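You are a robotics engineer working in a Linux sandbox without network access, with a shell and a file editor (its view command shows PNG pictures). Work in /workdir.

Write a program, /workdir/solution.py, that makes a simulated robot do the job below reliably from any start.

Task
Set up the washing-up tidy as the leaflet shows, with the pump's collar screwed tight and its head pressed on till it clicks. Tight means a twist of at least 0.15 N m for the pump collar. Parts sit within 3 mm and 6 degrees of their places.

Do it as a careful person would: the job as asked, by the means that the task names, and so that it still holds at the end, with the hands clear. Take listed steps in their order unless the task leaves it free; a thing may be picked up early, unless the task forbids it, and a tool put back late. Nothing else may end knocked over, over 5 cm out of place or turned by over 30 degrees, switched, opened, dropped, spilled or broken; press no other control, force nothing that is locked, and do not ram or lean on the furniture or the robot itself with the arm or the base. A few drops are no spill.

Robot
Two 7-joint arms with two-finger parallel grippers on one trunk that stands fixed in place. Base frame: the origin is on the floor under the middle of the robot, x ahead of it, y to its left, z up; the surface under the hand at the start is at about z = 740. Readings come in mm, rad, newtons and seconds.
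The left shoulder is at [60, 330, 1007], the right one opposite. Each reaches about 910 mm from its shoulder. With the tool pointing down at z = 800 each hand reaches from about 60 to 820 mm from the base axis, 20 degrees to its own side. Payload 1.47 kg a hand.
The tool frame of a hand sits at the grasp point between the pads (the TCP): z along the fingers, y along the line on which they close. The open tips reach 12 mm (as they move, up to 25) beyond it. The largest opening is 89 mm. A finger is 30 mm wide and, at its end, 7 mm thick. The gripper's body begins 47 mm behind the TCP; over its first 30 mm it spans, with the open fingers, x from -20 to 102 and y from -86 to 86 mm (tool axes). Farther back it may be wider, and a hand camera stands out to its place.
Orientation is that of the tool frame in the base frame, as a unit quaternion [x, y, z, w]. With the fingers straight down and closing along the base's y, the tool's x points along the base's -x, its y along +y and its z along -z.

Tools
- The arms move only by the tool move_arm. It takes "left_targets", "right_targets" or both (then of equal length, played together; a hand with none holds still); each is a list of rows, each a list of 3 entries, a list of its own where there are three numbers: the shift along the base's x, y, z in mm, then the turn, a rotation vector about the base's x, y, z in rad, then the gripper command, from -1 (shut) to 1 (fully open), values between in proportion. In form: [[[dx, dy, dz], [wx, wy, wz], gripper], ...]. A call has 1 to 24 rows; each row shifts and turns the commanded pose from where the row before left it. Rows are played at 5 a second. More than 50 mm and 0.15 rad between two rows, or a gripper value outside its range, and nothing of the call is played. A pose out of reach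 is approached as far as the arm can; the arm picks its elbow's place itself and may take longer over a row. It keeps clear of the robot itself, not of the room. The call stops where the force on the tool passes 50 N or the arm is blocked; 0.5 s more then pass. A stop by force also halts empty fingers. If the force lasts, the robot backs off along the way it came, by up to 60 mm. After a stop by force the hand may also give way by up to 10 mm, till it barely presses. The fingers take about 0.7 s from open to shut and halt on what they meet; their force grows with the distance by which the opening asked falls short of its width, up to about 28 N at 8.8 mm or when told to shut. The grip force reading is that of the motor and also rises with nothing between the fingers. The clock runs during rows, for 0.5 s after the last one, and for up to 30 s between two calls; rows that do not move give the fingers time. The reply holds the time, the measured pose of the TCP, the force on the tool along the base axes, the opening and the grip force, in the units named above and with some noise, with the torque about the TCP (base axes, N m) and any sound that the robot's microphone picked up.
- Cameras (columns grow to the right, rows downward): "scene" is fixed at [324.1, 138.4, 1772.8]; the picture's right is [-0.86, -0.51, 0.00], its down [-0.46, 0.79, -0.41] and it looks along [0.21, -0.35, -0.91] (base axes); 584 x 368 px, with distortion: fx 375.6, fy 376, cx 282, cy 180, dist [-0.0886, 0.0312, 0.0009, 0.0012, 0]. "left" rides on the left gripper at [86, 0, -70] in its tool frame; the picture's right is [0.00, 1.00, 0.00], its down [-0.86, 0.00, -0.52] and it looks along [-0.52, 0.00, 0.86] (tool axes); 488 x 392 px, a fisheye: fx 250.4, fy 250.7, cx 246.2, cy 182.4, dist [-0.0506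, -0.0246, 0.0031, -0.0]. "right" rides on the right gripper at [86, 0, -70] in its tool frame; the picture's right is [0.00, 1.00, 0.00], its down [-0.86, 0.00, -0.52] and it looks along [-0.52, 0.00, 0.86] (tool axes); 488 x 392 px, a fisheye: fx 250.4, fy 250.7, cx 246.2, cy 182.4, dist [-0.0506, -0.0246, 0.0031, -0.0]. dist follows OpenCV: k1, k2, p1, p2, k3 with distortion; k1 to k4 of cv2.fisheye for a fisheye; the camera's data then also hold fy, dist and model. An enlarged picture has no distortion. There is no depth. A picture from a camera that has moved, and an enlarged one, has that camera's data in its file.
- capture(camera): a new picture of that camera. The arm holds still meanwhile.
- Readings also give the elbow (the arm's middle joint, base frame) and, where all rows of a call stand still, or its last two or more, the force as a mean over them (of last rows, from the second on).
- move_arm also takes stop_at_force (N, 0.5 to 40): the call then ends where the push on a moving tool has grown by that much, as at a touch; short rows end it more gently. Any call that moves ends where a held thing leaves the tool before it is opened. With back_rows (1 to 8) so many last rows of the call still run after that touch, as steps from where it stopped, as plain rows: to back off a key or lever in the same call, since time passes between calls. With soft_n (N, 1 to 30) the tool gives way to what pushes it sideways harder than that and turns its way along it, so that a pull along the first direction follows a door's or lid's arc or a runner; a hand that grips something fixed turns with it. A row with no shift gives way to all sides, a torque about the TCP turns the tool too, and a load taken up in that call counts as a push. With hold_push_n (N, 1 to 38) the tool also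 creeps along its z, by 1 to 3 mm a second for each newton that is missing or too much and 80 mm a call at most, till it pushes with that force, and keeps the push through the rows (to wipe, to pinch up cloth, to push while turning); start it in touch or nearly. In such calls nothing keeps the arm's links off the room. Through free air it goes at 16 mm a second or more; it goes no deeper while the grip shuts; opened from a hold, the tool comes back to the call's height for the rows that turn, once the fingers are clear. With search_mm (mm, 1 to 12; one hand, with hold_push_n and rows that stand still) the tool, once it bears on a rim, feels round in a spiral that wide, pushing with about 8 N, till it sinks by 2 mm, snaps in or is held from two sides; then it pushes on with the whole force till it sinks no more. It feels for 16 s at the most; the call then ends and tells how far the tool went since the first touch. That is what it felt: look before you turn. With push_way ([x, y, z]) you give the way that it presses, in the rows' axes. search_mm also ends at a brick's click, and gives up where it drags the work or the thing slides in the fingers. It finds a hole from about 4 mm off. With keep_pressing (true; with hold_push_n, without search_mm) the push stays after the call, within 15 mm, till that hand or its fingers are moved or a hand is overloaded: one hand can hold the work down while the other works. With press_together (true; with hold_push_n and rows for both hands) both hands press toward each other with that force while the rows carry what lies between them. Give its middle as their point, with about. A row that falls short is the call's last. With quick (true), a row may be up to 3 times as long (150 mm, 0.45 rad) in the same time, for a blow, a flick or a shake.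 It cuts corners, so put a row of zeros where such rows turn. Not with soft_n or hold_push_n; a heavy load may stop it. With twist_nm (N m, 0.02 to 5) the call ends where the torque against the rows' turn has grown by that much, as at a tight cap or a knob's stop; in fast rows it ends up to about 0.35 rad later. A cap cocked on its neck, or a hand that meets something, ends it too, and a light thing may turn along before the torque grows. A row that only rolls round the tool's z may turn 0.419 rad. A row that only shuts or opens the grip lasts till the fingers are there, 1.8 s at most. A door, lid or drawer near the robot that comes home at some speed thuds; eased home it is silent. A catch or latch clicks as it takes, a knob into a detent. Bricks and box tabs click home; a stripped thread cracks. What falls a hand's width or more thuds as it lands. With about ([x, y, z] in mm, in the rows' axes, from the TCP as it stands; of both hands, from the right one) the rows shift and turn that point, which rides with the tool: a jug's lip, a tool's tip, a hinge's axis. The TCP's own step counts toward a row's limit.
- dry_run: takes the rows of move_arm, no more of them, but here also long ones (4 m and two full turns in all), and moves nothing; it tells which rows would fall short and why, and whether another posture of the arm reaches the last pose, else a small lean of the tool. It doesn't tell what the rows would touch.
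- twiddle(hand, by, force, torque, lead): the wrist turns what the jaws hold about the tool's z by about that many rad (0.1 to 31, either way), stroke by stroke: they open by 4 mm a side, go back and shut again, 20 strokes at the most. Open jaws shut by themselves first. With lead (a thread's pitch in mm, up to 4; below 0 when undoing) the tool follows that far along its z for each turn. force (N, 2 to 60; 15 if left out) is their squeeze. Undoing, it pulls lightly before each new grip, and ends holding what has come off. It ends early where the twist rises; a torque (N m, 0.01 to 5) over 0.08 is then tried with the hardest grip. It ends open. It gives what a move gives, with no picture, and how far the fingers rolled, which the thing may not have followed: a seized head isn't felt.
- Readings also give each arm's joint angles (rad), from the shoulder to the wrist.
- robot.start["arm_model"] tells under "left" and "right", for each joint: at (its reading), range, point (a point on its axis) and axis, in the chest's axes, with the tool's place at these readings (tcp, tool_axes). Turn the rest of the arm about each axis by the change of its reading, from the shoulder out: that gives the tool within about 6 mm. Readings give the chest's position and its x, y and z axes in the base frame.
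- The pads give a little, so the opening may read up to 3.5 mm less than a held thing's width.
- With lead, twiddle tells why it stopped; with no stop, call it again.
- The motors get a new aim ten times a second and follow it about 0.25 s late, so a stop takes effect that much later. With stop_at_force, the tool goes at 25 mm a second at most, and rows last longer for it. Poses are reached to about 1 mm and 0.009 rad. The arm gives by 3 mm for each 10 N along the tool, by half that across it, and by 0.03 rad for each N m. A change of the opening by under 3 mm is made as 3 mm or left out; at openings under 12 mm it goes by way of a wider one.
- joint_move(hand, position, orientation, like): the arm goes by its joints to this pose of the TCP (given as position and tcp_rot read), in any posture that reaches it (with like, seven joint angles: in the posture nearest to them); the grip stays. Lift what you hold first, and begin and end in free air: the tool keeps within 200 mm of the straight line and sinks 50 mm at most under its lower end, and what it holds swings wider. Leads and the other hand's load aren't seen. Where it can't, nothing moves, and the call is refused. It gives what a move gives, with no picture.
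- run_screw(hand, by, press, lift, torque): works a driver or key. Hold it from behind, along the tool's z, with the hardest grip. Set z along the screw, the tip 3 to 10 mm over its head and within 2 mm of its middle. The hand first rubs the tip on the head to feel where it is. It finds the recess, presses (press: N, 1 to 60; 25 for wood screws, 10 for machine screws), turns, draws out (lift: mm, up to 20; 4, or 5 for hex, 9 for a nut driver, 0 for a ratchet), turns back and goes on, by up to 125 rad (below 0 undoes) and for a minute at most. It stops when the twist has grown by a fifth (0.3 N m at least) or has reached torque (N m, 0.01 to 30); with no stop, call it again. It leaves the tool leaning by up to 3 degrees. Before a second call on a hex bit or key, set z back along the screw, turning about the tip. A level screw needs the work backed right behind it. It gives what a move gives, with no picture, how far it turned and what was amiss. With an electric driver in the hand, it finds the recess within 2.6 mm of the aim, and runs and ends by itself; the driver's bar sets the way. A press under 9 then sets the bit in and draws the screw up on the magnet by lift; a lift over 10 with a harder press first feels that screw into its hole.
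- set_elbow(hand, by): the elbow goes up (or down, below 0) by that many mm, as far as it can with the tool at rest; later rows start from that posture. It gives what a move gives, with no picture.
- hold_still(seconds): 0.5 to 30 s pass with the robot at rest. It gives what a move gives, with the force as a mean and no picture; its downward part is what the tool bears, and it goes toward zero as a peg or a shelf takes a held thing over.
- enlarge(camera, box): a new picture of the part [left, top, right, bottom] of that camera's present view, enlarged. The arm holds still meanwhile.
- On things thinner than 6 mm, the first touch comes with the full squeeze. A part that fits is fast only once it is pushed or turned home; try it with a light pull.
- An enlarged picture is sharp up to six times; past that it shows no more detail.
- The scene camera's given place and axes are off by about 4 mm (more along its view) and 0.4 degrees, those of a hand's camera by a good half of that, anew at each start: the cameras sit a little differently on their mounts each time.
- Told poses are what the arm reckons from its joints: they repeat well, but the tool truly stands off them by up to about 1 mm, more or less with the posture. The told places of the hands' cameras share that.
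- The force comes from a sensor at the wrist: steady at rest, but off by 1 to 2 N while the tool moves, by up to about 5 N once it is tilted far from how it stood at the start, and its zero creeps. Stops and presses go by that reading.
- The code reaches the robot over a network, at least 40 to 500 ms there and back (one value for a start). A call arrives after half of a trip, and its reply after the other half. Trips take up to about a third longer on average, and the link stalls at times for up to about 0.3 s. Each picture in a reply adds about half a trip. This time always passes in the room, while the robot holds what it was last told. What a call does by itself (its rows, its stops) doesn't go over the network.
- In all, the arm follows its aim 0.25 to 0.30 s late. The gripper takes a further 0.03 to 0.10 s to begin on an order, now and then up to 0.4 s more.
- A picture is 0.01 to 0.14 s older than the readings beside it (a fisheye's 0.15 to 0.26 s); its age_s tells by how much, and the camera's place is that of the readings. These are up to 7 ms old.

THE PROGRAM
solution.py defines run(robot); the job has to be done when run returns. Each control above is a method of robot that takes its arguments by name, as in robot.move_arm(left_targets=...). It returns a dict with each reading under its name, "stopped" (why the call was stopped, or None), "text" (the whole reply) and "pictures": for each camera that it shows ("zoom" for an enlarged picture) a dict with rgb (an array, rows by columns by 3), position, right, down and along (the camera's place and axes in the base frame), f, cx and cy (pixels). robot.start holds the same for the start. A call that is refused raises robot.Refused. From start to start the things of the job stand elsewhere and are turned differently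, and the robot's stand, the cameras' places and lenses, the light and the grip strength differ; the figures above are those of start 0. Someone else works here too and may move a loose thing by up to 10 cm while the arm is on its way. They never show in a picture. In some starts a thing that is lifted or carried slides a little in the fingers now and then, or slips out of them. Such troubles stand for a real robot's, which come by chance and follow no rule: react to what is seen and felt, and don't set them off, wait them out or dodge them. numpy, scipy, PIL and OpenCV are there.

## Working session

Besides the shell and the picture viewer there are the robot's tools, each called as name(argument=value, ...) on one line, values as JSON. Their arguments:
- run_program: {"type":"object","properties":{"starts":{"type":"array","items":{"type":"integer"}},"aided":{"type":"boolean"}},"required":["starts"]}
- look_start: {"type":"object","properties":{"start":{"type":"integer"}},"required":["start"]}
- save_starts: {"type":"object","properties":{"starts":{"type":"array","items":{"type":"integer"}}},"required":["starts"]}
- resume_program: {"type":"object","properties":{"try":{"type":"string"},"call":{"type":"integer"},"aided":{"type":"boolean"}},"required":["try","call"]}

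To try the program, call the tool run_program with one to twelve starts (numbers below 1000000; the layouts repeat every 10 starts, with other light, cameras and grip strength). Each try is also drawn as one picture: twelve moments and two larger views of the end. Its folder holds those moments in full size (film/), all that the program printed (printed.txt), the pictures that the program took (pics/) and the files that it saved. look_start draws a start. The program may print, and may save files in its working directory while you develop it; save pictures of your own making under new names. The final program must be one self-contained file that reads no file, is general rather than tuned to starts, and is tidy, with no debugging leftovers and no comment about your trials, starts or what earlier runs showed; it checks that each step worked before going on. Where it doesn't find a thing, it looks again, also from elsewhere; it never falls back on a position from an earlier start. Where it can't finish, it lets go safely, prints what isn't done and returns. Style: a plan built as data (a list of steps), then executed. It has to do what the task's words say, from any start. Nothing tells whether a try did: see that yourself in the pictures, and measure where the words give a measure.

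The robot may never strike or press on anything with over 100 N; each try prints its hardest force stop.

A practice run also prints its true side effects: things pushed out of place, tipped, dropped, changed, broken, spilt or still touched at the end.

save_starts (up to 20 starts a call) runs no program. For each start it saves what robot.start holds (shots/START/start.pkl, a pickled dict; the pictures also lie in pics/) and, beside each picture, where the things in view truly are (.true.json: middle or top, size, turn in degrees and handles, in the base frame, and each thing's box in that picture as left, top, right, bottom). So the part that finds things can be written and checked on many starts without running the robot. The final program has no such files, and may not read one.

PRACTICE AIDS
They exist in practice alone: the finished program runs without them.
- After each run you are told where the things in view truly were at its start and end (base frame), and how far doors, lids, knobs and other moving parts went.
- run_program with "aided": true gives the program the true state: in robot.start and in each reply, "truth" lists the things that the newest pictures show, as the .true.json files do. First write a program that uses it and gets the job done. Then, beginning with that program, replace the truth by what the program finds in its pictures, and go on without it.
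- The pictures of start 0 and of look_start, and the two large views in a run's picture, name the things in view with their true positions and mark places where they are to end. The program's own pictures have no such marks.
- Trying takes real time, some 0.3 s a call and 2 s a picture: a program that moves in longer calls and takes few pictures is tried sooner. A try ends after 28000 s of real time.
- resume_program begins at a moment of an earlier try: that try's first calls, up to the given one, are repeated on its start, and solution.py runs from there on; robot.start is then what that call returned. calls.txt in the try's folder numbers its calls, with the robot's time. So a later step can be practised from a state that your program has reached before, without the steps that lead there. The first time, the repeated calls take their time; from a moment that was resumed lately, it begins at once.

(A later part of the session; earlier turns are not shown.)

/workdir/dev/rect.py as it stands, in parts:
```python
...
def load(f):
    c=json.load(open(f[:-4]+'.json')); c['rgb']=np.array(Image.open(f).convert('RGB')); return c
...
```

```bash
cd /workdir && cat dev/shapes.py dev/measure.py dev/base.py dev/mont.py
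```

```text
def dense(loop):
    ends=np.roll(loop,-1,axis=0)
    return loop
def m_tray(hx=120,hy=52,cr=12,top=24,rnd=2.0,fx=-83,fy=0,fh=27.2,cx=0,cy=-14,chx=42.2,chy=28.2,dx=83,dy=-14,dr=28.2,h1=-25,h2=97,hy_=38,hr=3.6,ch=1.3,chz=2.0,floor=10,pc=1.5):
    outer=[ring(hx-i,hy-i,cr-i,z) for i,z in ((0,0),(0,top-rnd),(0.3*rnd,top-0.3*rnd),(rnd,top))]
    pk=[]
    for a,b,c,at,st,fl in ((fh,fh,pc,(fx,fy),2,floor),(chx,chy,pc,(cx,cy),2,floor),(dr,dr,dr,(dx,dy),10,floor),(hr,hr,hr,(h1,hy_),4,4),(hr,hr,hr,(h2,hy_),4,4)):
        pk.append([ring(a+i,b+i,c+i,z,at,st) for i,z in ((ch,top),(0,top-chz),(0,fl))])
    pts=np.vstack([outer[-1]]+[p[0] for p in pk]); owner=np.repeat(np.arange(6),[len(outer[-1])]+[len(p[0]) for p in pk])
    global _tf
    if '_tf' not in globals():
        f=Delaunay(pts[:,:2]).simplices; _tf=f[(owner[f]!=owner[f[:,:1]]).any(axis=1)|(owner[f[:,0]]==0)]
    return [loft(outer,(True,False)),(pts,_tf)]+[loft(p,(False,True)) for p in pk]
def m_cradle(hx=41,hy=27,rw=10,rz=7,sz=15,sw=8,s1=7.67,wx=30,wt=5,wy=23,top=42):
    P=[block((s*hx if s<0 else hx-rw,-hy,0),(-hx+rw if s<0 else hx,hy,rz)) for s in (-1,1)]
    P+=[block((-hx+.01,y-sw/2,rz),(hx-.01,y+sw/2,sz)) for y in (-hy+sw/2,-s1,s1,hy-sw/2)]
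    P+=[block((-wx,y-wt/2,sz),(wx,y+wt/2,top)) for y in (-wy,wy)]
    return P
def m_dish(r=27,ri=23.5,fl=4,top=26,a=1.0,b=1.0,c=1.0):
    return [lathe([(r-c,0),(r,c),(r,top-a),(r-a,top),(ri+b,top),(ri,top-b),(ri,fl)],12)]
def m_brush(r0=19.7,r1=19.7,z1=26,r2=20.5,r3=21,r4=20.3,r5=17,r6=11.5,r7=11,r8=15,r9=17,r10=16,r11=12,r12=6,z12=71.7,z11=70,z6=43,z5=39.5):
    return [lathe([(r0,0),(r1,z1),(r2,z1),(r3,30),(r4,35),(r5,z5),(r6,z6),(r7,49),(r8,56),(r9,62),(r10,67),(r11,z11),(r12,z12)])]
def m_flask(h=26,cr=6,zt=90,e=2,rs=22,r1=19.5,rn=13,zn=101,rt=14,top=120,ri=11,z1=96,c=1.):
    return [loft([ring(h-i,h-i,cr-i,z) for i,z in ((e,0),(0.3*e,0.3*e),(0,e),(0,zt-e),(0.3*e,zt-0.3*e),(e,zt))]),
            lathe([(rs,zt-.5),(r1,z1),(rn,zn),(rt,105),(rt,top-c),(rt-c,top),(ri,top),(ri,zt+.5)])]
def m_barrel(rt=2.75,z1=66,z2=73,rb=8,z3=104,z4=107,rf=13,ru=7,z5=121,z6=123,rs=3.75,top=139,c=0.8):
    return [lathe([(rt,0),(rt,z1),(rb,z2),(rb,z3),(rf,z3),(rf,z4),(ru,z4),(ru,z5),(rs,z6),(rs,top-c),(rs-c,top)],8)]
def m_collar(r=17.8,top=18,rt=15.7,zc=16.5,rh=7.7,ri=14.5,zi=15):
    return [loft([ring(a,a,a,z,steps=10) for a,z in [(ri,0),(r,0),(r,zc),(rt,top),(rh,top),(rh,zi),(ri,zi),(ri,0)]],(False,False))]
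def m_head(r0=11,r1=12,z1=20,r2=10,top=22,rs=3.2,zs=16,x1=37,zs1=15.3,x2=45.5,z2=10.5):
    return [lathe([(4,12),(4,0),(r0,0),(r1,z1),(r2,top)]),tube([(9,zs),(x1,zs1),(x2,z2)],rs)]
def m_rail(hx=61,r=3,top=136,cr=14):
    arc=[(hx-cr+cr*np.cos(a),top-cr+cr*np.sin(a)) for a in np.linspace(0,np.pi/2,6)]
    half=[(hx,0),(hx,top-cr-2)]+arc+[(hx-cr-2,top)]
    return [tube(half+[(-x,z) for x,z in half[::-1]],r)]
def m_board(hx=280,hy=135,cr=14,top=10,bx=-185,by=65,bh=14,bt=54,rx=10,ry=118,rhx=71,rhy=10,rt=54):
    return [loft([ring(hx,hy,cr,z) for z in (0,top)]),block((bx-bh,by-bh,top),(bx+bh,by+bh,bt)),block((rx-rhx,ry-rhy,top),(rx+rhx,ry+rhy,rt))]
def m_fingers(w=88.8,hx=16,pad=1.3,pl=6.3,dz=0,cr=4,back=13,bx=8,bz=8,pin=1.0,ptip=0.7):
    tip=12-42.04+np.sqrt(55**2-(35.465-(88.8-w)/2)**2)+dz
    P=[]
    for s in (1,-1):
        R=np.array([[1,0,0],[0,0,s],[0,-s,0.]])
        def slab(hx,z0,z1,c,y0,y1):
            p,f=loft([ring(hx,(z1-z0)/2,c,y,(0,-s*(z0+z1)/2)) for y in (y0,y1)]); return p@R.T,f
        P+=[slab(hx,tip-44,tip,cr,w/2+pad,w/2+pl),slab(hx-pin,tip-39,tip-ptip,cr-pin,w/2,w/2+pad),slab(bx,tip-50,tip-bz,4,w/2+pl,w/2+back)]
    return P
import sys, pickle, inspect
exec(open('src/a_geometry.py').read()); exec(open('src/c_vision.py').read()); exec(open('dev/shapes.py').read())
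from PIL import Image
D,T=pickle.load(open('runs/008_start1/data.pkl','rb'))
CAM=pose_of([85.7,0,-70.25],np.column_stack([Y,unit([-.8559,0,-.5172]),unit([-.5172,0,.8559])]))
def overlay(v,mesh,pose,others=(),up=1):
    im=np.clip(v.raw.astype(float)*1.3,0,255).astype('u1').copy(); im=cv2.resize(im,None,fx=up,fy=up)
    p,w,_=v.outline(mesh,pose,900,others)
    for u in v.project(carry(pose,p))[0]: im[int(round((u[1]+.5)*up-.5)),int(round((u[0]+.5)*up-.5))]=(255,0,255)
    return im[::-1,::-1]
def mont(ims,cols,name):
    h,w=ims[0].shape[:2]; M=np.zeros((((len(ims)+cols-1)//cols)*h,cols*w,3),'u1')
    for k,i in enumerate(ims): M[k//cols*h:k//cols*h+h,k%cols*w:k%cols*w+w]=i
    Image.fromarray(M).save(name)
def mkview(d,mounts):
    v=View(d['pic'],d['hand'],mounts[d['hand']]); v.raw=d['pic']['rgb']; v.d=d; v.f0=v.f; v.c0=v.centre.copy()
    v.hiding=[(Mesh(*m_fingers(d['opening'],hx=19,pl=14,dz=3)),v.told@inv(CAM))]
    return v
def joint(fn,pose,views,mounts,free,cal=False,pose_sig=(5,5,5,.1,.1,.1),sched=(4,2,1,.6,.4,.3,.3),nuis=0.4,others=(),fscale=False,init={},ssig=1.5):
    par={k:v.default for k,v in inspect.signature(fn).parameters.items()}; par.update(init); par0=dict(par)
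    hands=['left','right']; off=np.zeros((len(views),3)); ex=np.zeros(3); pose0=pose.copy()
    for blur in sched:
        mesh=Mesh(*fn(**par)); tree=None
        dV=[(np.vstack([p for p,_ in fn(**{**par,k:par[k]+.01})])-mesh.points)/.01 for k in free]
        for v,o in zip(views,off): v.pose=shifted(v.told@mounts[v.hand],o); v.f=v.f0*(1+ex[0]); v.centre=v.c0+ex[1:]
        n=6+len(free)+12+3+3*len(views); H=np.zeros((n,n)); g=np.zeros(n); sc=[]
        a,b=mesh.points[mesh.edges[:,0]],mesh.points[mesh.edges[:,1]]
        for i,v in enumerate(views):
            m=Match(v,mesh,pose,3*blur,others,700)
            if not len(m.points): continue
            r,w,pull,P=m.misses(pose,blur); sc.append(w.mean())
            t=np.clip(np.einsum('pej,ej->pe',m.points[:,None]-a,b-a)/((b-a)**2).sum(1),0,1)
            e=np.linalg.norm(a+t[...,None]*(b-a)-m.points[:,None],axis=2).argmin(1); t=t[np.arange(len(e)),e][:,None]
            J=np.zeros((len(r),n)); J[:,:3]=pull; J[:,3:6]=np.cross(P-pose[:3,3],pull)
            for k,d in enumerate(dV): J[:,6+k]=((((1-t)*d[mesh.edges[e,0]]+t*d[mesh.edges[e,1]])@pose[:3,:3].T)*pull).sum(1)
            k=6+len(free); R=v.pose[:3,:3]; h=k+6*hands.index(v.hand)
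            J[:,h:h+3]=-pull@R; J[:,h+3:h+6]=-np.cross(P-v.pose[:3,3],pull)@R
            J[:,k+12]=((m.pixels-v.centre)*m.normals).sum(1)/m.scale; J[:,k+13:k+15]=m.normals/m.scale
            J[:,k+15+3*i:k+18+3*i]=-pull
            w=w/(blur**2*4)
            H+=J.T@(J*w[:,None]); g+=J.T@(w*r)
        c=1 if cal else 1e-5; fs=1 if fscale else 1e-5
        sig=np.r_[pose_sig,[ssig]*len(free),([4*c]*3+[.01*c]*3)*2,.02*fs,fs,fs,[nuis]*3*len(views)]
        cur=np.r_[pose[:3,3]-pose0[:3,3],rotvec_of(pose[:3,:3]@pose0[:3,:3].T),[par[k]-par0[k] for k in free],np.zeros(12),ex,off.ravel()]
        s=np.linalg.solve(H+np.diag(1/sig**2),g-cur/sig**2)*1.2
        pose=twisted(pose,s[:6],pose[:3,3]); k=6+len(free)
        for j,nm in enumerate(free): par[nm]+=s[6+j]
        for j,h in enumerate(hands): mounts[h]=mounts[h]@pose_of(s[k+6*j:k+6*j+3],rot(s[k+6*j+3:k+6*j+6]))
        ex+=s[k+12:k+15]; off+=s[k+15:].reshape(-1,3)
    print(fn.__name__,'pose',np.round(pose[:3,3],2),np.round(Rotation.from_matrix(pose[:3,:3]).as_euler('xyz',True),2),'score',np.round(sc,2))
    print('  ',', '.join('%s=%.2f'%(k,par[k]) for k in free)); print('   off rms',np.round(np.sqrt((off**2).mean(0)),2),'ex',np.round(ex,4))
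    if cal:
        for h in hands: print('  ',h,np.round(mounts[h][:3,3],2),np.round(rotvec_of(mounts[h][:3,:3])/DEG,3))
    return pose,par,Mesh(*fn(**par))
def allp(fn,but=()): return [k for k in inspect.signature(fn).parameters if k not in but]
import numpy as np, json, pickle
from scipy.spatial.transform import Rotation as Rot
from PIL import Image
DOWN = np.array([[-1.,0,0],[0,1,0],[0,0,-1]])
def Rz(a): return Rot.from_euler('z',a,degrees=True).as_matrix()
def Ry(a): return Rot.from_euler('y',a,degrees=True).as_matrix()
def Rx(a): return Rot.from_euler('x',a,degrees=True).as_matrix()
class B:
    def __init__(s, robot):
        s.r=robot; s.last=robot.start; s.g={'left':1.,'right':1.}
    def pose(s,h):
        return np.array(s.last[h+'_position'],float), Rot.from_quat(s.last[h+'_tcp_rot']).as_matrix()
    def goto(s,h,p,R=None,g=None,step=45,**kw):
        p0,R0=s.pose(h)
        if R is None: R=R0
        if g is not None: s.g[h]=g
        d=np.array(p,float)-p0; w=Rot.from_matrix(R@R0.T).as_rotvec()
        n=int(max(1,np.ceil(np.linalg.norm(d)/step),np.ceil(np.linalg.norm(w)/0.14)))
        rows=[[list(d/n),list(w/n),s.g[h]]]*n
        while rows:
            s.last=s.r.move_arm(**{h+'_targets':rows[:24]},**kw); rows=rows[24:]
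            if s.last['stopped']: print('STOP',s.last['stopped']); break
        p1,R1=s.pose(h)
        print('goto',h,np.round(p,1),'err',np.round(p1-p,1),np.round(np.degrees(Rot.from_matrix(R1@R.T).magnitude()),1),s.last[h+'_joint angles'],list(s.last.get('pictures',{})))
        return s.last
    def look(s,h,target,dist,R):
        cam=np.array([86,0,-70.]); al=np.array([-.5158,0,.8567])
        return s.goto(h,np.array(target)-R@(cam+al*dist),R)
def proj_fish(c,P):
    d=np.array(P,float)-np.array(c['position']); x,y,z=d@np.array(c['right']),d@np.array(c['down']),d@np.array(c['along'])
    r=np.hypot(x,y); th=np.arctan2(r,z); k=c['dist']; td=th*(1+k[0]*th**2+k[1]*th**4+k[2]*th**6+k[3]*th**8)
    return np.array([c['f']*td*x/r+c['cx'],c['fy']*td*y/r+c['cy']])
def zoom(b,h,P,half):
    p,R=b.pose(h); c=dict(b.r.start['pictures'][h])
    c['position']=p+R@np.array([86,0,-70.]); c['right']=R@np.array([0,1.,0]); c['down']=R@np.array([-.8567,0,-.5158]); c['along']=R@np.array([-.5158,0,.8567])
    u=proj_fish(c,P); d=np.linalg.norm(np.array(P)-c['position']); s=250*half/d
    r=b.r.enlarge(camera=h,box=[int(u[0]-s),int(u[1]-s),int(u[0]+s),int(u[1]+s)])
    print(r['text'],r['pictures']['zoom']['f'],r['pictures']['zoom']['rgb'].shape)
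    return r
import sys, numpy as np
from PIL import Image, ImageDraw
# usage: mont.py out cols scale files...
out,cols,scale=sys.argv[1],int(sys.argv[2]),float(sys.argv[3])
ims=[Image.open(f).convert('RGB') for f in sys.argv[4:]]
ims=[i.resize((int(i.width*scale),int(i.height*scale)),Image.LANCZOS) for i in ims]
w=max(i.width for i in ims);h=max(i.height for i in ims)
M=Image.new('RGB',(cols*w,((len(ims)+cols-1)//cols)*h))
for k,i in enumerate(ims):
    ImageDraw.Draw(i).text((2,2),sys.argv[4+k].split('/')[-1][:-4],fill=(255,255,0))
    M.paste(i,(k%cols*w,k//cols*h))
M.save(out)
```

View /workdir/start0/pics/000_scene.png

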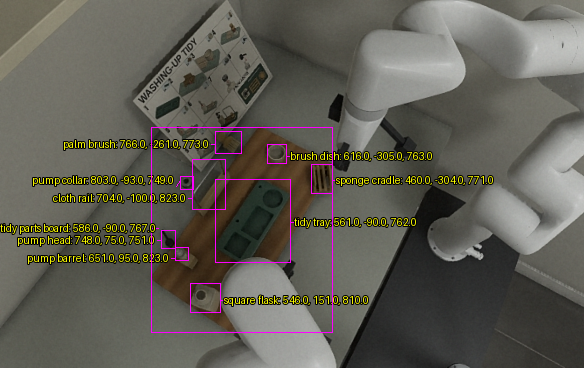

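```bash
cd /workdir && cat solution.py && ls shots/0 shots/0/pics && python3 -c "
import pickle,json,numpy as np
s=pickle.load(open('shots/0/start.pkl','rb'))
for k,v in s.items():
    if k=='pictures':
        for c,p in v.items(): print(c,{a:(b if a!='rgb' else b.shape) for a,b in p.items()})
    elif k=='text': print(k,v[:3000])
    else: print(k,v)
print(open('shots/0/pics/'+sorted(__import__('os').listdir('shots/0/pics'))[-1]).read()[:4000])
"
```

```text
import numpy as np, json, pickle
from scipy.spatial.transform import Rotation as Rot
from PIL import Image
DOWN = np.array([[-1.,0,0],[0,1,0],[0,0,-1]])
def Rz(a): return Rot.from_euler('z',a,degrees=True).as_matrix()
def Ry(a): return Rot.from_euler('y',a,degrees=True).as_matrix()
def Rx(a): return Rot.from_euler('x',a,degrees=True).as_matrix()
class B:
    def __init__(s, robot):
        s.r=robot; s.last=robot.start; s.g={'left':1.,'right':1.}
    def pose(s,h):
        return np.array(s.last[h+'_position'],float), Rot.from_quat(s.last[h+'_tcp_rot']).as_matrix()
    def goto(s,h,p,R=None,g=None,step=45,**kw):
        p0,R0=s.pose(h)
        if R is None: R=R0
        if g is not None: s.g[h]=g
        d=np.array(p,float)-p0; w=Rot.from_matrix(R@R0.T).as_rotvec()
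        n=int(max(1,np.ceil(np.linalg.norm(d)/step),np.ceil(np.linalg.norm(w)/0.14)))
        rows=[[list(d/n),list(w/n),s.g[h]]]*n
        while rows:
            s.last=s.r.move_arm(**{h+'_targets':rows[:24]},**kw); rows=rows[24:]
            if s.last['stopped']: print('STOP',s.last['stopped']); break
        p1,R1=s.pose(h)
        print('goto',h,np.round(p,1),'err',np.round(p1-p,1),np.round(np.degrees(Rot.from_matrix(R1@R.T).magnitude()),1),s.last[h+'_joint angles'],list(s.last.get('pictures',{})))
        return s.last
    def look(s,h,target,dist,R):
        cam=np.array([86,0,-70.]); al=np.array([-.5158,0,.8567])
        return s.goto(h,np.array(target)-R@(cam+al*dist),R)
def proj_fish(c,P):
    d=np.array(P,float)-np.array(c['position']); x,y,z=d@np.array(c['right']),d@np.array(c['down']),d@np.array(c['along'])
    r=np.hypot(x,y); th=np.arctan2(r,z); k=c['dist']; td=th*(1+k[0]*th**2+k[1]*th**4+k[2]*th**6+k[3]*th**8)
    return np.array([c['f']*td*x/r+c['cx'],c['fy']*td*y/r+c['cy']])
def zoom(b,h,P,half):
    p,R=b.pose(h); c=dict(b.r.start['pictures'][h])
    c['position']=p+R@np.array([86,0,-70.]); c['right']=R@np.array([0,1.,0]); c['down']=R@np.array([-.8567,0,-.5158]); c['along']=R@np.array([-.5158,0,.8567])
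    u=proj_fish(c,P); d=np.linalg.norm(np.array(P)-c['position']); s=250*half/d
    r=b.r.enlarge(camera=h,box=[int(u[0]-s),int(u[1]-s),int(u[0]+s),int(u[1]+s)])
    print(r['text'],r['pictures']['zoom']['f'],r['pictures']['zoom']['rgb'].shape)
    return r
def run(robot):
    b=B(robot); D=[]
    T={t['name']:np.array(t['centre']) for t in robot.start['truth']}
    def snap(tag,h,P,half):
        r=zoom(b,h,P,half); D.append(dict(tag=tag,hand=h,pic=r['pictures']['zoom'],opening=b.last[h+'_opening'],pose=b.pose(h)))
    def jm(h,p,R,like):
        b.last=robot.joint_move(hand=h,position=list(p),orientation=list(Rot.from_matrix(R).as_quat()),like=like)
    b.goto('left',[400,400,1050],DOWN)
    for h,sg in (('right',1),('left',-1)):
        jm(h,[430,-sg*250,1000],DOWN,[0.3,0,0,2,0,1.2,-2.8])
        for g in (1,0,-0.7,1):
            b.last=robot.move_arm(**{h+'_targets':[[[0,0,0],[0,0,0],g]]})
            r=robot.enlarge(camera=h,box=[60,150,430,391]); D.append(dict(tag='fingers',hand=h,pic=r['pictures']['zoom'],opening=b.last[h+'_opening'],pose=b.pose(h)))
        for yaw,tilt,dist in ((0,0,300),(-sg*50,0,260),(-sg*90,-5,240),(-sg*130,10,240),(0,-20,300),(sg*25,-10,280)):
            R=Rz(yaw)@Ry(tilt)@DOWN
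            b.look(h,T['tidy tray']+[0,-sg*30,12],dist,R); snap('tray',h,T['tidy tray']+[0,0,12],125)
        names=(('sponge cradle',55),('brush dish',40),('palm brush',45)) if h=='right' else (('square flask',72),('pump barrel',78),('cloth rail',95),('pump collar',30),('pump head',42))
        for n,half in names:
            views=[(0,-35,300),(-sg*40,-15,260),(sg*20,-5,260)]
            if n=='sponge cradle': views=[(7,-35,260),(-50,-15,260),(-83,-35,260),(0,25,230)]
            if n=='pump barrel': views=[(-35,-40,330),(30,-40,330),(-45,-15,300)]
            if n=='pump collar': views=[(-45,-20,300),(0,-5,330),(-25,-5,300)]
            if n=='pump head': views=[(0,-20,250),(-35,-10,250),(-15,0,250)]
            for yaw,tilt,dist in views:
                R=Rz(yaw)@Ry(tilt)@DOWN
                cam=np.array([86,0,-70.]); al=np.array([-.5158,0,.8567]); p=T[n]-R@(cam+al*dist)
                p0,R0=b.pose(h); b.goto(h,[p0[0],p0[1],max(p0[2],980)]); b.goto(h,[p[0],p[1],max(p[2],980)],R)
                b.goto(h,p,R); snap(n,h,T[n],half)
        p0,R0=b.pose(h); b.goto(h,[p0[0],p0[1],max(p0[2],1000)])
        b.goto(h,[400,-sg*380,1050],DOWN)
    pickle.dump((D,T),open('data.pkl','wb'))
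shots/0:
pics
start.pkl

shots/0/pics:
000_left.json
000_left.png
000_left.true.json
000_right.json
000_right.png
000_right.true.json
000_scene.json
000_scene.png
000_scene.true.json
stopped None
text t: 0.0
left_position: [374.7, 114.5, 1103.3]
left_tcp_rot: [0.0, 1.0, 0.0, 0.0]
left_wrist_force: [0.0, 0.0, 0.0]
left_torque: [0.0, 0.0, 0.0]
left_opening: 88.8
left_grasp_force: 0.1
left_joint angles: [1.052, -0.346, -0.365, 1.972, -0.122, 1.496, -2.423]
left_elbow: [50.2, 385.9, 1299.1]
right_position: [394.1, -242.2, 1112.2]
right_tcp_rot: [0.001, 1.0, 0.001, 0.001]
right_wrist_force: [0.0, 0.0, 0.0]
right_torque: [0.0, 0.0, 0.0]
right_opening: 88.8
right_grasp_force: 0.1
right_joint angles: [1.344, -0.672, -0.721, 2.021, -0.424, 1.649, -2.433]
right_elbow: [60.2, -486.1, 1260.9]
chest position: [-0.1, -0.1, 1006.9]
chest axes: [[1.0, 0.0004, 0.0], [-0.0004, 1.0, 0.0], [0.0, 0.0, 1.0]]
t 0.0
left_position [374.7, 114.5, 1103.3]
left_tcp_rot [0.0, 1.0, 0.0, 0.0]
left_wrist_force [0.0, 0.0, 0.0]
left_torque [0.0, 0.0, 0.0]
left_opening 88.8
left_grasp_force 0.1
left_joint angles [1.052, -0.346, -0.365, 1.972, -0.122, 1.496, -2.423]
left_elbow [50.2, 385.9, 1299.1]
right_position [394.1, -242.2, 1112.2]
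right_tcp_rot [0.001, 1.0, 0.001, 0.001]
right_wrist_force [0.0, 0.0, 0.0]
right_torque [0.0, 0.0, 0.0]
right_opening 88.8
right_grasp_force 0.1
right_joint angles [1.344, -0.672, -0.721, 2.021, -0.424, 1.649, -2.433]
right_elbow [60.2, -486.1, 1260.9]
chest position [-0.1, -0.1, 1006.9]
chest axes [[1.0, 0.0004, 0.0], [-0.0004, 1.0, 0.0], [0.0, 0.0, 1.0]]
scene {'position': array([ 324.1,  138.4, 1772.8]), 'right': array([-0.8616, -0.5076,  0.    ]), 'down': array([-0.464 ,  0.7876, -0.4055]), 'along': array([ 0.2058, -0.3494, -0.9141]), 'f': 375.6, 'cx': 282.0, 'cy': 180.0, 'fy': 376.0, 'dist': array([-0.0886,  0.0312,  0.0009,  0.0012,  0.    ]), 'model': 'radial', 'age_s': 0.101, 'rgb': (368, 584, 3)}
right {'position': array([ 309. , -242.2, 1182.2]), 'right': array([7.0e-04, 1.0e+00, 1.3e-03]), 'down': array([ 0.8556, -0.0014,  0.5177]), 'along': array([ 5.177e-01,  8.000e-04, -8.556e-01]), 'f': 250.4, 'cx': 246.2, 'cy': 182.4, 'fy': 250.7, 'dist': array([-0.0506, -0.0246,  0.0031, -0.    ]), 'model': 'fisheye', 'age_s': 0.163, 'rgb': (392, 488, 3)}
left {'position': array([ 289. ,  114.5, 1173.6]), 'right': array([-1.1e-03,  1.0e+00,  7.0e-04]), 'down': array([8.567e-01, 6.000e-04, 5.158e-01]), 'along': array([ 0.5158,  0.0012, -0.8567]), 'f': 250.4, 'cx': 246.2, 'cy': 182.4, 'fy': 250.7, 'dist': array([-0.0506, -0.0246,  0.0031, -0.    ]), 'model': 'fisheye', 'age_s': 0.24, 'rgb': (392, 488, 3)}
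arm_model {'left': {'at': [1.05313, -0.34645, -0.3639, 1.97222, -0.12165, 1.49627, -2.42304], 'range': [[-3.05433, 3.05433], [-2.02458, 2.05949], [-3.05433, 3.05433], [-0.05236, 3.15905], [-3.05433, 3.05433], [-1.65806, 3.10669], [-3.05433, 3.05433]], 'point': [[60.0, 330.0, 0.0], [60.0, 330.0, 0.0], [10.8, 416.4, 275.6], [49.9, 385.6, 292.3], [317.5, 164.1, 343.1], [317.5, 164.1, 343.1], [374.7, 114.1, 246.0]], 'axis': [[0.0, 0.0, -1.0], [0.869, 0.4948, 0.0], [0.168, -0.295, -0.9406], [0.6464, 0.7534, -0.1208], [-0.7507, 0.6563, 0.0755], [0.6582, 0.7529, 0.0001], [0.0007, -0.0007, 1.0]], 'slides': [False, False, False, False, False, False, False], 'tcp': [374.6, 114.2, 96.2], 'tool_axes': [[-1.0, -0.0001, 0.0007], [-0.0001, 1.0, 0.0007], [-0.0007, 0.0007, -1.0]]}, 'right': {'at': [1.34443, -0.67248, -0.7203, 2.02161, -0.42499, 1.64969, -2.43334], 'range': [[-3.05433, 3.05433], [-2.02458, 2.05949], [-3.05433, 3.05433], [-0.05236, 3.15905], [-3.05433, 3.05433], [-1.65806, 3.10669], [-3.05433, 3.05433]], 'point': [[60.0, -330.0, 0.0], [60.0, -330.0, 0.0], [19.0, -507.9, 229.2], [59.7, -485.5, 253.8], [335.8, -292.0, 351.8], [335.8, -292.0, 351.8], [393.8, -242.6, 254.9]], 'axis': [[0.0, 0.0, 1.0], [-0.9745, 0.2245, 0.0], [-0.1398, -0.607, 0.7823], [-0.6165, 0.6716, 0.4109], [0.7583, 0.6469, 0.0806], [-0.649, 0.7608, -0.0001], [0.0014, 0.0011, -1.0]], 'slides': [False, False, False, False, False, False, False], 'tcp': [394.0, -242.4, 105.1], 'tool_axes': [[-1.0, 0.002, -0.0014], [0.002, 1.0, 0.0011], [0.0014, 0.0011, -1.0]]}}
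{"time_s": 0.0, "things": [{"name": "sponge cradle", "centre": [460.0, -304.0, 771.0], "size": [82.0, 54.0, 42.0], "yaw": 124.0, "tilt": 0, "foot_top_z": [750.0, 792.0], "box": [311, 164, 332, 193]}, {"name": "brush dish", "centre": [616.0, -305.0, 763.0], "size": [54.0, 54.0, 26.0], "yaw": -90.0, "tilt": 0, "foot_top_z": [750.0, 776.0], "box": [267, 144, 286, 163]}, {"name": "palm brush", "centre": [766.0, -261.0, 773.0], "size": [42.0, 42.0, 72.0], "yaw": -93.0, "tilt": 67, "foot_top_z": [736.0, 810.0], "box": [215, 131, 241, 153]}, {"name": "square flask", "centre": [546.0, 151.0, 810.0], "size": [52.0, 52.0, 120.0], "yaw": -166.0, "tilt": 0, "foot_top_z": [750.0, 870.0], "box": [190, 283, 220, 312]}, {"name": "pump barrel", "centre": [651.0, 95.0, 823.0], "size": [26.0, 26.0, 139.0], "yaw": -90.0, "tilt": 0, "foot_top_z": [754.0, 893.0], "box": [175, 247, 188, 260]}, {"name": "cloth rail", "centre": [704.0, -100.0, 823.0], "size": [128.0, 6.0, 139.0], "yaw": -90.0, "tilt": 0, "foot_top_z": [754.0, 893.0], "box": [192, 159, 225, 209]}, {"name": "pump collar", "centre": [803.0, -93.0, 749.0], "size": [36.0, 36.0, 18.0], "yaw": -58.0, "tilt": 0, "foot_top_z": [740.0, 758.0], "box": [180, 176, 193, 189]}, {"name": "pump head", "centre": [748.0, 75.0, 751.0], "size": [59.0, 24.0, 22.0], "yaw": -24.0, "tilt": 0, "foot_top_z": [740.0, 762.0], "box": [161, 230, 175, 248]}, {"name": "tidy tray", "centre": [561.0, -90.0, 762.0], "size": [240.0, 104.0, 24.0], "yaw": -90.0, "tilt": 0, "foot_top_z": [750.0, 774.0], "box": [215, 179, 290, 262]}, {"name": "tidy parts board", "centre": [586.0, -90.0, 767.0], "size": [560.0, 270.0, 54.0], "yaw": -90.0, "tilt": 0, "foot_top_z": [740.0, 794.0], "box": [151, 127, 332, 332]}]}
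```

```bash
cd /workdir && python3 -c "
import json,glob
for s in range(10):
    T={}
    for f in glob.glob(f'shots/{s}/pics/*.true.json')+glob.glob(f'shots/{s+10}/pics/*.true.json'):
        for t in json.load(open(f))['things']: T[t['name']]=t
    print('layout',s)
    for n,t in sorted(T.items()): print('   %-18s'%n,t['centre'],t['yaw'],t['tilt'],t['foot_top_z'], t['size'] if 'leaf' in n or 'cart' in n or 'tape' in n else '')
"; cat t4.py t5.py t3.py t2.py
```

```text
layout 0
   brush dish         [616.0, -305.0, 763.0] -90.0 0 [750.0, 776.0] 
   cloth rail         [704.0, -100.0, 823.0] -90.0 0 [754.0, 893.0] 
   palm brush         [766.0, -261.0, 773.0] -93.0 67 [736.0, 810.0] 
   pump barrel        [651.0, 95.0, 823.0] -90.0 0 [754.0, 893.0] 
   pump collar        [803.0, -93.0, 749.0] -58.0 0 [740.0, 758.0] 
   pump head          [748.0, 75.0, 751.0] -24.0 0 [740.0, 762.0] 
   red tape gun       [390.0, 644.0, 769.0] 10.0 0 [740.0, 798.0] [307.0, 125.0, 58.0]
   sponge cradle      [460.0, -304.0, 771.0] 124.0 0 [750.0, 792.0] 
   square flask       [546.0, 151.0, 810.0] -166.0 0 [750.0, 870.0] 
   tidy parts board   [586.0, -90.0, 767.0] -90.0 0 [740.0, 794.0] 
   tidy tray          [561.0, -90.0, 762.0] -90.0 0 [750.0, 774.0] 
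layout 1
   brush dish         [616.0, -205.0, 763.0] -90.0 0 [750.0, 776.0] 
   cloth rail         [704.0, 0.0, 823.0] -90.0 0 [754.0, 893.0] 
   palm brush         [698.0, -176.0, 786.0] -84.0 0 [750.0, 822.0] 
   pump barrel        [651.0, 195.0, 823.0] -90.0 0 [754.0, 893.0] 
   pump collar        [742.0, 175.0, 749.0] 40.0 0 [740.0, 758.0] 
   pump head          [672.0, 29.0, 761.0] 88.0 0 [750.0, 772.0] 
   sponge cradle      [492.0, -235.0, 771.0] 97.0 0 [750.0, 792.0] 
   square flask       [585.0, 205.0, 810.0] -5.0 0 [750.0, 870.0] 
   tidy parts board   [586.0, 10.0, 767.0] -90.0 0 [740.0, 794.0] 
   tidy tray          [561.0, 10.0, 762.0] -90.0 0 [750.0, 774.0] 
layout 2
   brush dish         [601.0, -260.0, 763.0] 168.0 0 [750.0, 776.0] 
   cloth rail         [704.0, -100.0, 823.0] -90.0 0 [754.0, 893.0] 
   palm brush         [768.0, -261.0, 779.0] -13.0 50 [736.0, 822.0] 
   pump barrel        [651.0, 95.0, 823.0] -90.0 0 [754.0, 893.0] 
   pump collar        [688.0, -201.0, 759.0] 108.0 0 [750.0, 768.0] 
   pump head          [666.0, -62.0, 761.0] -90.0 0 [750.0, 772.0] 
   sponge cradle      [466.0, -341.0, 771.0] -111.0 0 [750.0, 792.0] 
   square flask       [561.0, 264.0, 766.0] -159.0 90 [740.0, 792.0] 
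   tidy parts board   [586.0, -90.0, 767.0] -90.0 0 [740.0, 794.0] 
   tidy tray          [561.0, -90.0, 762.0] -90.0 0 [750.0, 774.0] 
layout 3
   brush dish         [643.0, -241.0, 763.0] 75.0 0 [750.0, 776.0] 
   cloth rail         [704.0, -50.0, 823.0] -90.0 0 [754.0, 893.0] 
   palm brush         [716.0, -176.0, 786.0] -117.0 0 [750.0, 822.0] 
   pump barrel        [651.0, 145.0, 823.0] -90.0 0 [754.0, 893.0] 
   pump collar        [709.0, 119.0, 759.0] 129.0 0 [750.0, 768.0] 
   pump head          [793.0, 23.0, 751.0] -173.0 0 [740.0, 762.0] 
   sponge cradle      [427.0, -84.0, 766.0] -132.0 8 [740.0, 793.0] 
   square flask       [541.0, 160.0, 810.0] -84.0 0 [750.0, 870.0] 
   tidy parts board   [586.0, -40.0, 767.0] -90.0 0 [740.0, 794.0] 
   tidy tray          [561.0, -40.0, 762.0] -90.0 0 [750.0, 774.0] 
layout 4
   brush dish         [773.0, 35.0, 753.0] 82.0 0 [740.0, 766.0] 
   cloth rail         [704.0, 0.0, 823.0] -90.0 0 [754.0, 893.0] 
   palm brush         [645.0, -180.0, 786.0] -32.0 0 [750.0, 822.0] 
   pump barrel        [651.0, 195.0, 823.0] -90.0 0 [754.0, 893.0] 
   pump collar        [736.0, 138.0, 754.0] -104.0 19 [739.0, 770.0] 
   pump head          [657.0, 104.0, 761.0] -4.0 0 [750.0, 772.0] 
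   sponge cradle      [538.0, -250.0, 771.0] -18.0 0 [750.0, 792.0] 
   square flask       [575.0, 270.0, 810.0] -65.0 0 [750.0, 870.0] 
   tidy parts board   [586.0, 10.0, 767.0] -90.0 0 [740.0, 794.0] 
   tidy tray          [561.0, 10.0, 762.0] -90.0 0 [750.0, 774.0] 
layout 5
   brush dish         [666.0, -305.0, 763.0] -90.0 0 [750.0, 776.0] 
   cloth rail         [754.0, -100.0, 823.0] -90.0 0 [754.0, 893.0] 
   palm brush         [745.0, -281.0, 786.0] -127.0 0 [750.0, 822.0] 
   pump barrel        [701.0, 95.0, 823.0] -90.0 0 [754.0, 893.0] 
   pump collar        [711.0, -160.0, 759.0] -88.0 0 [750.0, 768.0] 
   pump head          [876.0, -21.0, 751.0] -7.0 0 [740.0, 762.0] 
   sponge cradle      [481.0, -45.0, 767.0] -85.0 12 [740.0, 794.0] 
   square flask       [638.0, 88.0, 810.0] 23.0 0 [750.0, 870.0] 
   tidy parts board   [636.0, -90.0, 767.0] -90.0 0 [740.0, 794.0] 
   tidy tray          [611.0, -90.0, 762.0] -90.0 0 [750.0, 774.0] 
layout 6
   brush dish         [616.0, -155.0, 763.0] -90.0 0 [750.0, 776.0] 
   cloth rail         [704.0, 50.0, 823.0] -90.0 0 [754.0, 893.0] 
   palm brush         [689.0, -70.0, 786.0] -99.0 0 [750.0, 822.0] 
   pump barrel        [651.0, 245.0, 823.0] -90.0 0 [754.0, 893.0] 
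   pump collar        [707.0, 265.0, 759.0] 93.0 0 [750.0, 768.0] 
   pump head          [789.0, 45.0, 751.0] 120.0 0 [740.0, 762.0] 
   sponge cradle      [479.0, -146.0, 771.0] -129.0 0 [750.0, 792.0] 
   square flask       [569.0, 290.0, 810.0] -85.0 0 [750.0, 870.0] 
   tidy parts board   [586.0, 60.0, 767.0] -90.0 0 [740.0, 794.0] 
   tidy tray          [561.0, 60.0, 762.0] -90.0 0 [750.0, 774.0] 
layout 7
   brush dish         [616.0, -255.0, 763.0] -90.0 0 [750.0, 776.0] 
   cloth rail         [704.0, -50.0, 823.0] -90.0 0 [754.0, 893.0] 
   palm brush         [680.0, -238.0, 786.0] -85.0 0 [750.0, 822.0] 
   pump barrel        [651.0, 145.0, 823.0] -90.0 0 [754.0, 893.0] 
   pump collar        [789.0, 20.0, 749.0] -152.0 0 [740.0, 758.0] 
   pump head          [715.0, 156.0, 761.0] -70.0 0 [750.0, 772.0] 
   sponge cradle      [424.0, -158.0, 766.0] -159.0 8 [740.0, 793.0] 
   square flask       [625.0, 314.0, 766.0] 121.0 90 [740.0, 792.0] 
   tidy parts board   [586.0, -40.0, 767.0] -90.0 0 [740.0, 794.0] 
   tidy tray          [561.0, -40.0, 762.0] -90.0 0 [750.0, 774.0] 
layout 8
exec(open('dev/measure.py').read())
print(np.round(np.array([(inv(pose_of(*d['pose']))@camera_pose(d['pic']))[:3,3] for d in D]).mean(0),2),np.round(np.array([(inv(pose_of(*d['pose']))@camera_pose(d['pic']))[:3,3] for d in D]).std(0),2))
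for fs in (True,False):
    mounts={h:np.eye(4) for h in ('left','right')}
    V=[mkview(d,mounts) for d in D if d['tag']=='tray']
    pose=pose_of([561,10,750],rot(-90*DEG*Z))
    pose,par,mesh=joint(m_tray,pose,V,mounts,[],cal=True,sched=(5,4,3,2,2,1.5,1,1),pose_sig=(2,2,2,1e-4,1e-4,.01))
    pose,par,mesh=joint(m_tray,pose,V,mounts,allp(m_tray,('top',)),cal=True,sched=(1,.8,.6,.5,.4,.4,.4,.3,.3,.3),pose_sig=(2,2,2,1e-4,1e-4,.01),fscale=fs)
pickle.dump(mounts,open('mounts.pkl','wb'))
mont([overlay(v,mesh,pose,up=2) for v in (V[0],V[2],V[6],V[9])],2,'pics/m.png')
exec(open('dev/measure.py').read())
mounts=pickle.load(open('mounts.pkl','rb'))
FL=(1e-4,1e-4)
fl=(Mesh(*m_flask()),pose_of([585,205,750],rot(-5*DEG*Z))); bd=(Mesh(*m_board()),pose_of([586,10,740],rot(-90*DEG*Z))); ba=(Mesh(*m_barrel()),pose_of([651,195,754]))
ims=[]
for name,fn,p,yaw,fix,oth,tl in (('sponge cradle',m_cradle,[492,-235,750],97,(),(),0),('brush dish',m_dish,[616,-205,750],0,(),(),0),('palm brush',m_brush,[698,-176,750],0,(),(),0),
   ('square flask',m_flask,[585,205,750],-5,(),(),0),('pump barrel',m_barrel,[651,195,754],0,('top',),(fl,bd),1),('pump collar',m_collar,[742,175,740],0,('top',),(ba,bd),0),('pump head',m_head,[672,11.5,750],88,('top',),(),0),('cloth rail',m_rail,[704,0,754],-90,('top',),(bd,),1)):
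    V=[mkview(d,mounts) for d in D if d['tag']==name]
    pose=pose_of(p,rot(yaw*DEG*Z)); sg=(2,2,.5)+((.03,.03) if tl else FL)+(.03,)
    pose,par,mesh=joint(fn,pose,V,mounts,[],sched=(2,1.5,1,1,.7),pose_sig=sg,others=oth)
    pose,par,mesh=joint(fn,pose,V,mounts,allp(fn,fix),sched=(1,.8,.6,.5,.4,.3,.3,.25,.25),pose_sig=sg,others=oth,ssig=1.0)
    ims+=[overlay(v,mesh,pose,oth) for v in V[:2]]
V=[mkview(d,mounts) for d in D if d['tag'] in('cloth rail','pump barrel','square flask','sponge cradle','tray')]
pose,par,mesh=joint(m_board,bd[1],V,mounts,allp(m_board,('top','hx','hy')),sched=(2,1.5,1,.8,.6,.5),pose_sig=(1,1,.3,*FL,.003),others=(fl,),ssig=3)
mont(ims,4,'pics/m.png')
import sys; sys.path.insert(0,'dev')
from rect import *
a=np.radians(-88); X=np.array([np.cos(a),np.sin(a),0]); Y=np.array([-np.sin(a),np.cos(a),0]); t=np.radians(27)
o=np.array([843,-310,740.])-96.5*Y; up=Y*np.sin(t)+np.array([0,0,np.cos(t)])
ims=[rect('runs/003_start1/pics/%03d_zoom.png'%n,o,X,up,(-225,225),(-15,315),3,20,1.5) for n in (4,5,7,9,11,6)]
base=np.zeros_like(ims[0])
for n,i in zip((4,5,7,9,11,6),ims):
    m=(i[...,0]>60)&(base[...,0]<=60); base[m]=i[m]
hs([base],'pics/m.png')
import pickle, numpy as np
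from scipy.spatial.transform import Rotation as Rot
for s in range(0,20,2):
    st=pickle.load(open(f'shots/{s}/start.pkl','rb'))
    for h in ('left','right'):
        c=st['pictures'][h]; R=np.array(st['arm_model'][h]['tool_axes']).T; p=np.array(st[h+'_position'])
        print(s,h,np.round(R.T@(c['position']-p),1),np.round(R.T@c['along'],4),np.round(R.T@c['right'],4),c['f'],c['cx'],c['cy'],st[h+'_joint angles'],st[h+'_elbow'])Traceback (most recent call last):
  File "<string>", line 8, in <module>
    for n,t in sorted(T.items()): print('   %-18s'%n,t['centre'],t['yaw'],t['tilt'],t['foot_top_z'], t['size'] if 'leaf' in n or 'cart' in n or 'tape' in n else '')
                                                                 ~^^^^^^^
KeyError: 'yaw'
```

```bash
cd /workdir && ls runs/008_start1/pics | head -100 | tr '\n' ' ' && python3 dev/mont.py /tmp/m.png 8 0.4 $(ls runs/008_start1/pics/*zoom*.png | head -48)
```

```text
000_left.json 000_left.png 000_right.json 000_right.png 000_scene.json 000_scene.png 004_zoom.json 004_zoom.png 007_zoom.json 007_zoom.png 009_zoom.json 009_zoom.png 011_zoom.json 011_zoom.png 014_zoom.json 014_zoom.png 016_zoom.json 016_zoom.png 019_zoom.json 019_zoom.png 021_zoom.json 021_zoom.png 024_zoom.json 024_zoom.png 026_zoom.json 026_zoom.png 031_zoom.json 031_zoom.png 036_zoom.json 036_zoom.png 041_zoom.json 041_zoom.png 046_zoom.json 046_zoom.png 051_zoom.json 051_zoom.png 055_zoom.json 055_zoom.png 060_zoom.json 060_zoom.png 065_zoom.json 065_zoom.png 070_zoom.json 070_zoom.png 075_zoom.json 075_zoom.png 081_zoom.json 081_zoom.png 083_zoom.json 083_zoom.png 085_zoom.json 085_zoom.png 088_zoom.json 088_zoom.png 090_zoom.json 090_zoom.png 093_zoom.json 093_zoom.png 095_zoom.json 095_zoom.png 097_zoom.json 097_zoom.png 100_zoom.json 100_zoom.png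 102_zoom.json 102_zoom.png 107_zoom.json 107_zoom.png 111_zoom.json 111_zoom.png 116_zoom.json 116_zoom.png 120_zoom.json 120_zoom.png 125_zoom.json 125_zoom.png 130_zoom.json 130_zoom.png 134_zoom.json 134_zoom.png 139_zoom.json 139_zoom.png 143_zoom.json 143_zoom.png 148_zoom.json 148_zoom.png 153_zoom.json 153_zoom.png 157_zoom.json 157_zoom.png 162_zoom.json 162_zoom.png 166_zoom.json 166_zoom.png 170_zoom.json 170_zoom.png 
```

View /tmp/m.png

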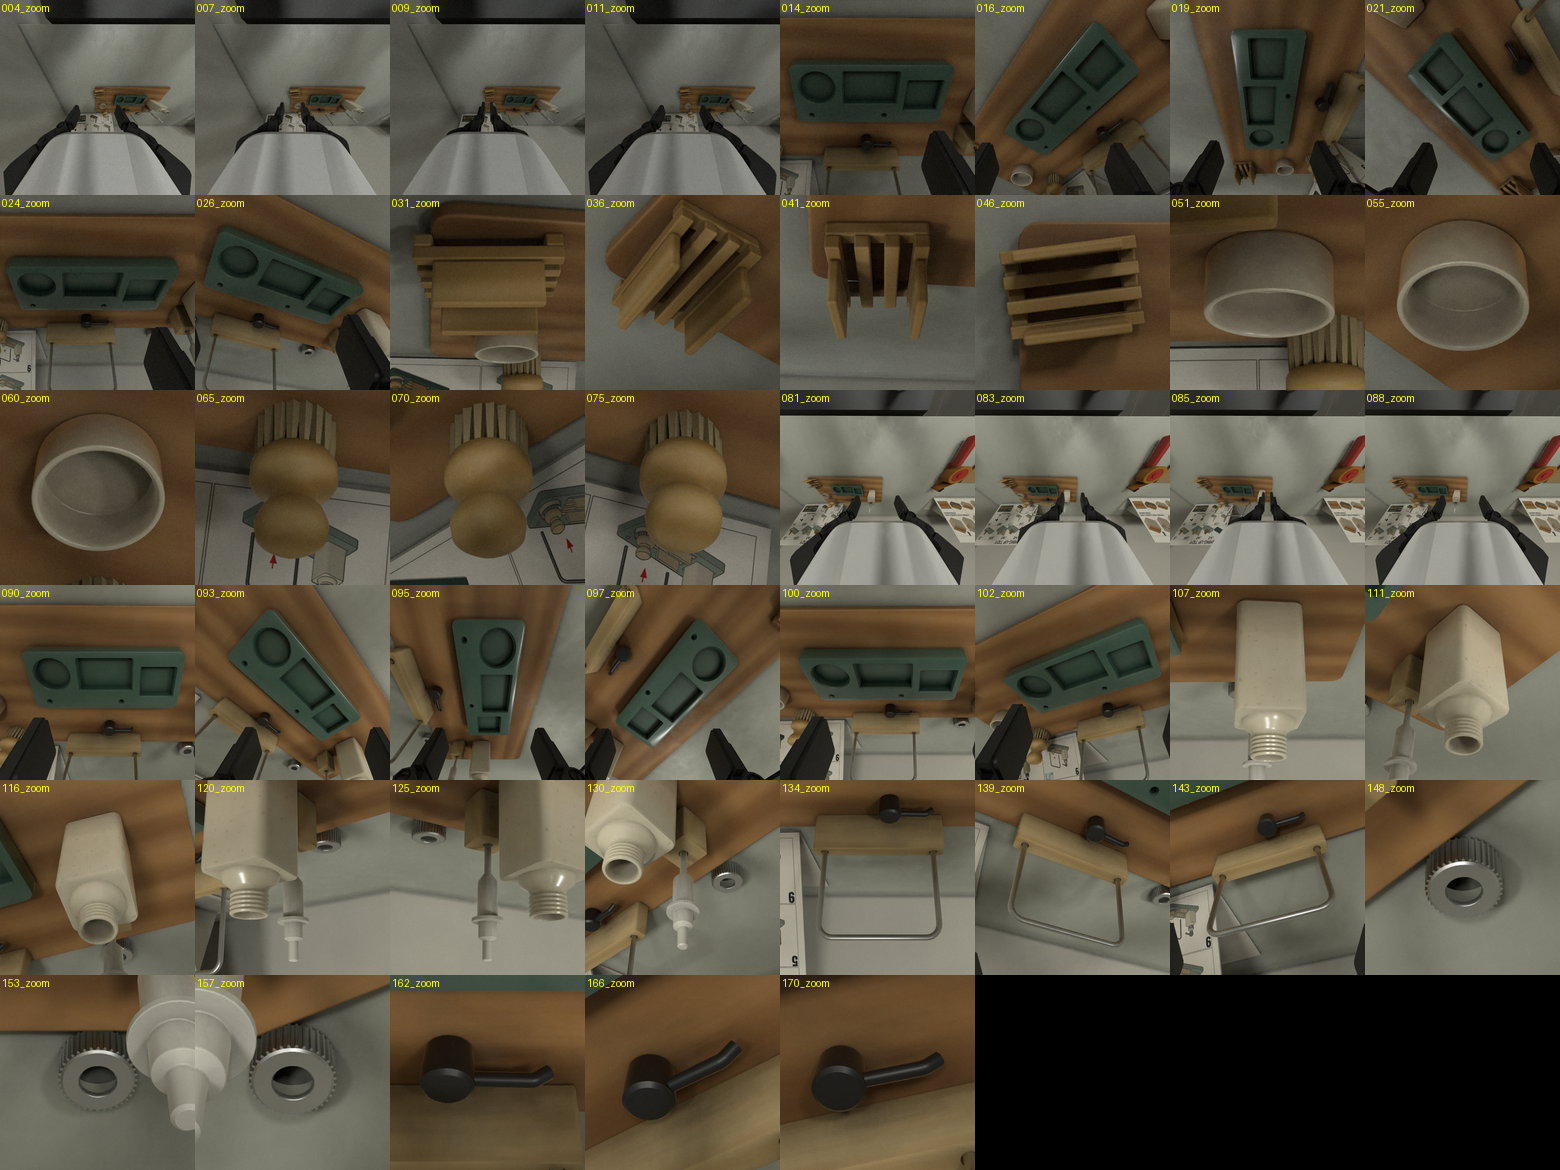

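```bash
cd /workdir && python3 -c "
import json,glob
for s in (8,9):
    T={}
    for f in glob.glob(f'shots/{s}/pics/*.true.json')+glob.glob(f'shots/{s+10}/pics/*.true.json'):
        for t in json.load(open(f))['things']: T[t['name']]=t
    print('layout',s)
    for n,t in sorted(T.items()): print('   %-18s'%n,t['centre'],t.get('yaw'),t.get('tilt'),t.get('foot_top_z'), t['size'] if 'leaf' in n or 'cart' in n or 'tape' in n else '')
"
```

```text
layout 8Traceback (most recent call last):
  File "<string>", line 8, in <module>
    for n,t in sorted(T.items()): print('   %-18s'%n,t['centre'],t.get('yaw'),t.get('tilt'),t.get('foot_top_z'), t['size'] if 'leaf' in n or 'cart' in n or 'tape' in n else '')
                                                                                                                 ~^^^^^^^^
KeyError: 'size'
```

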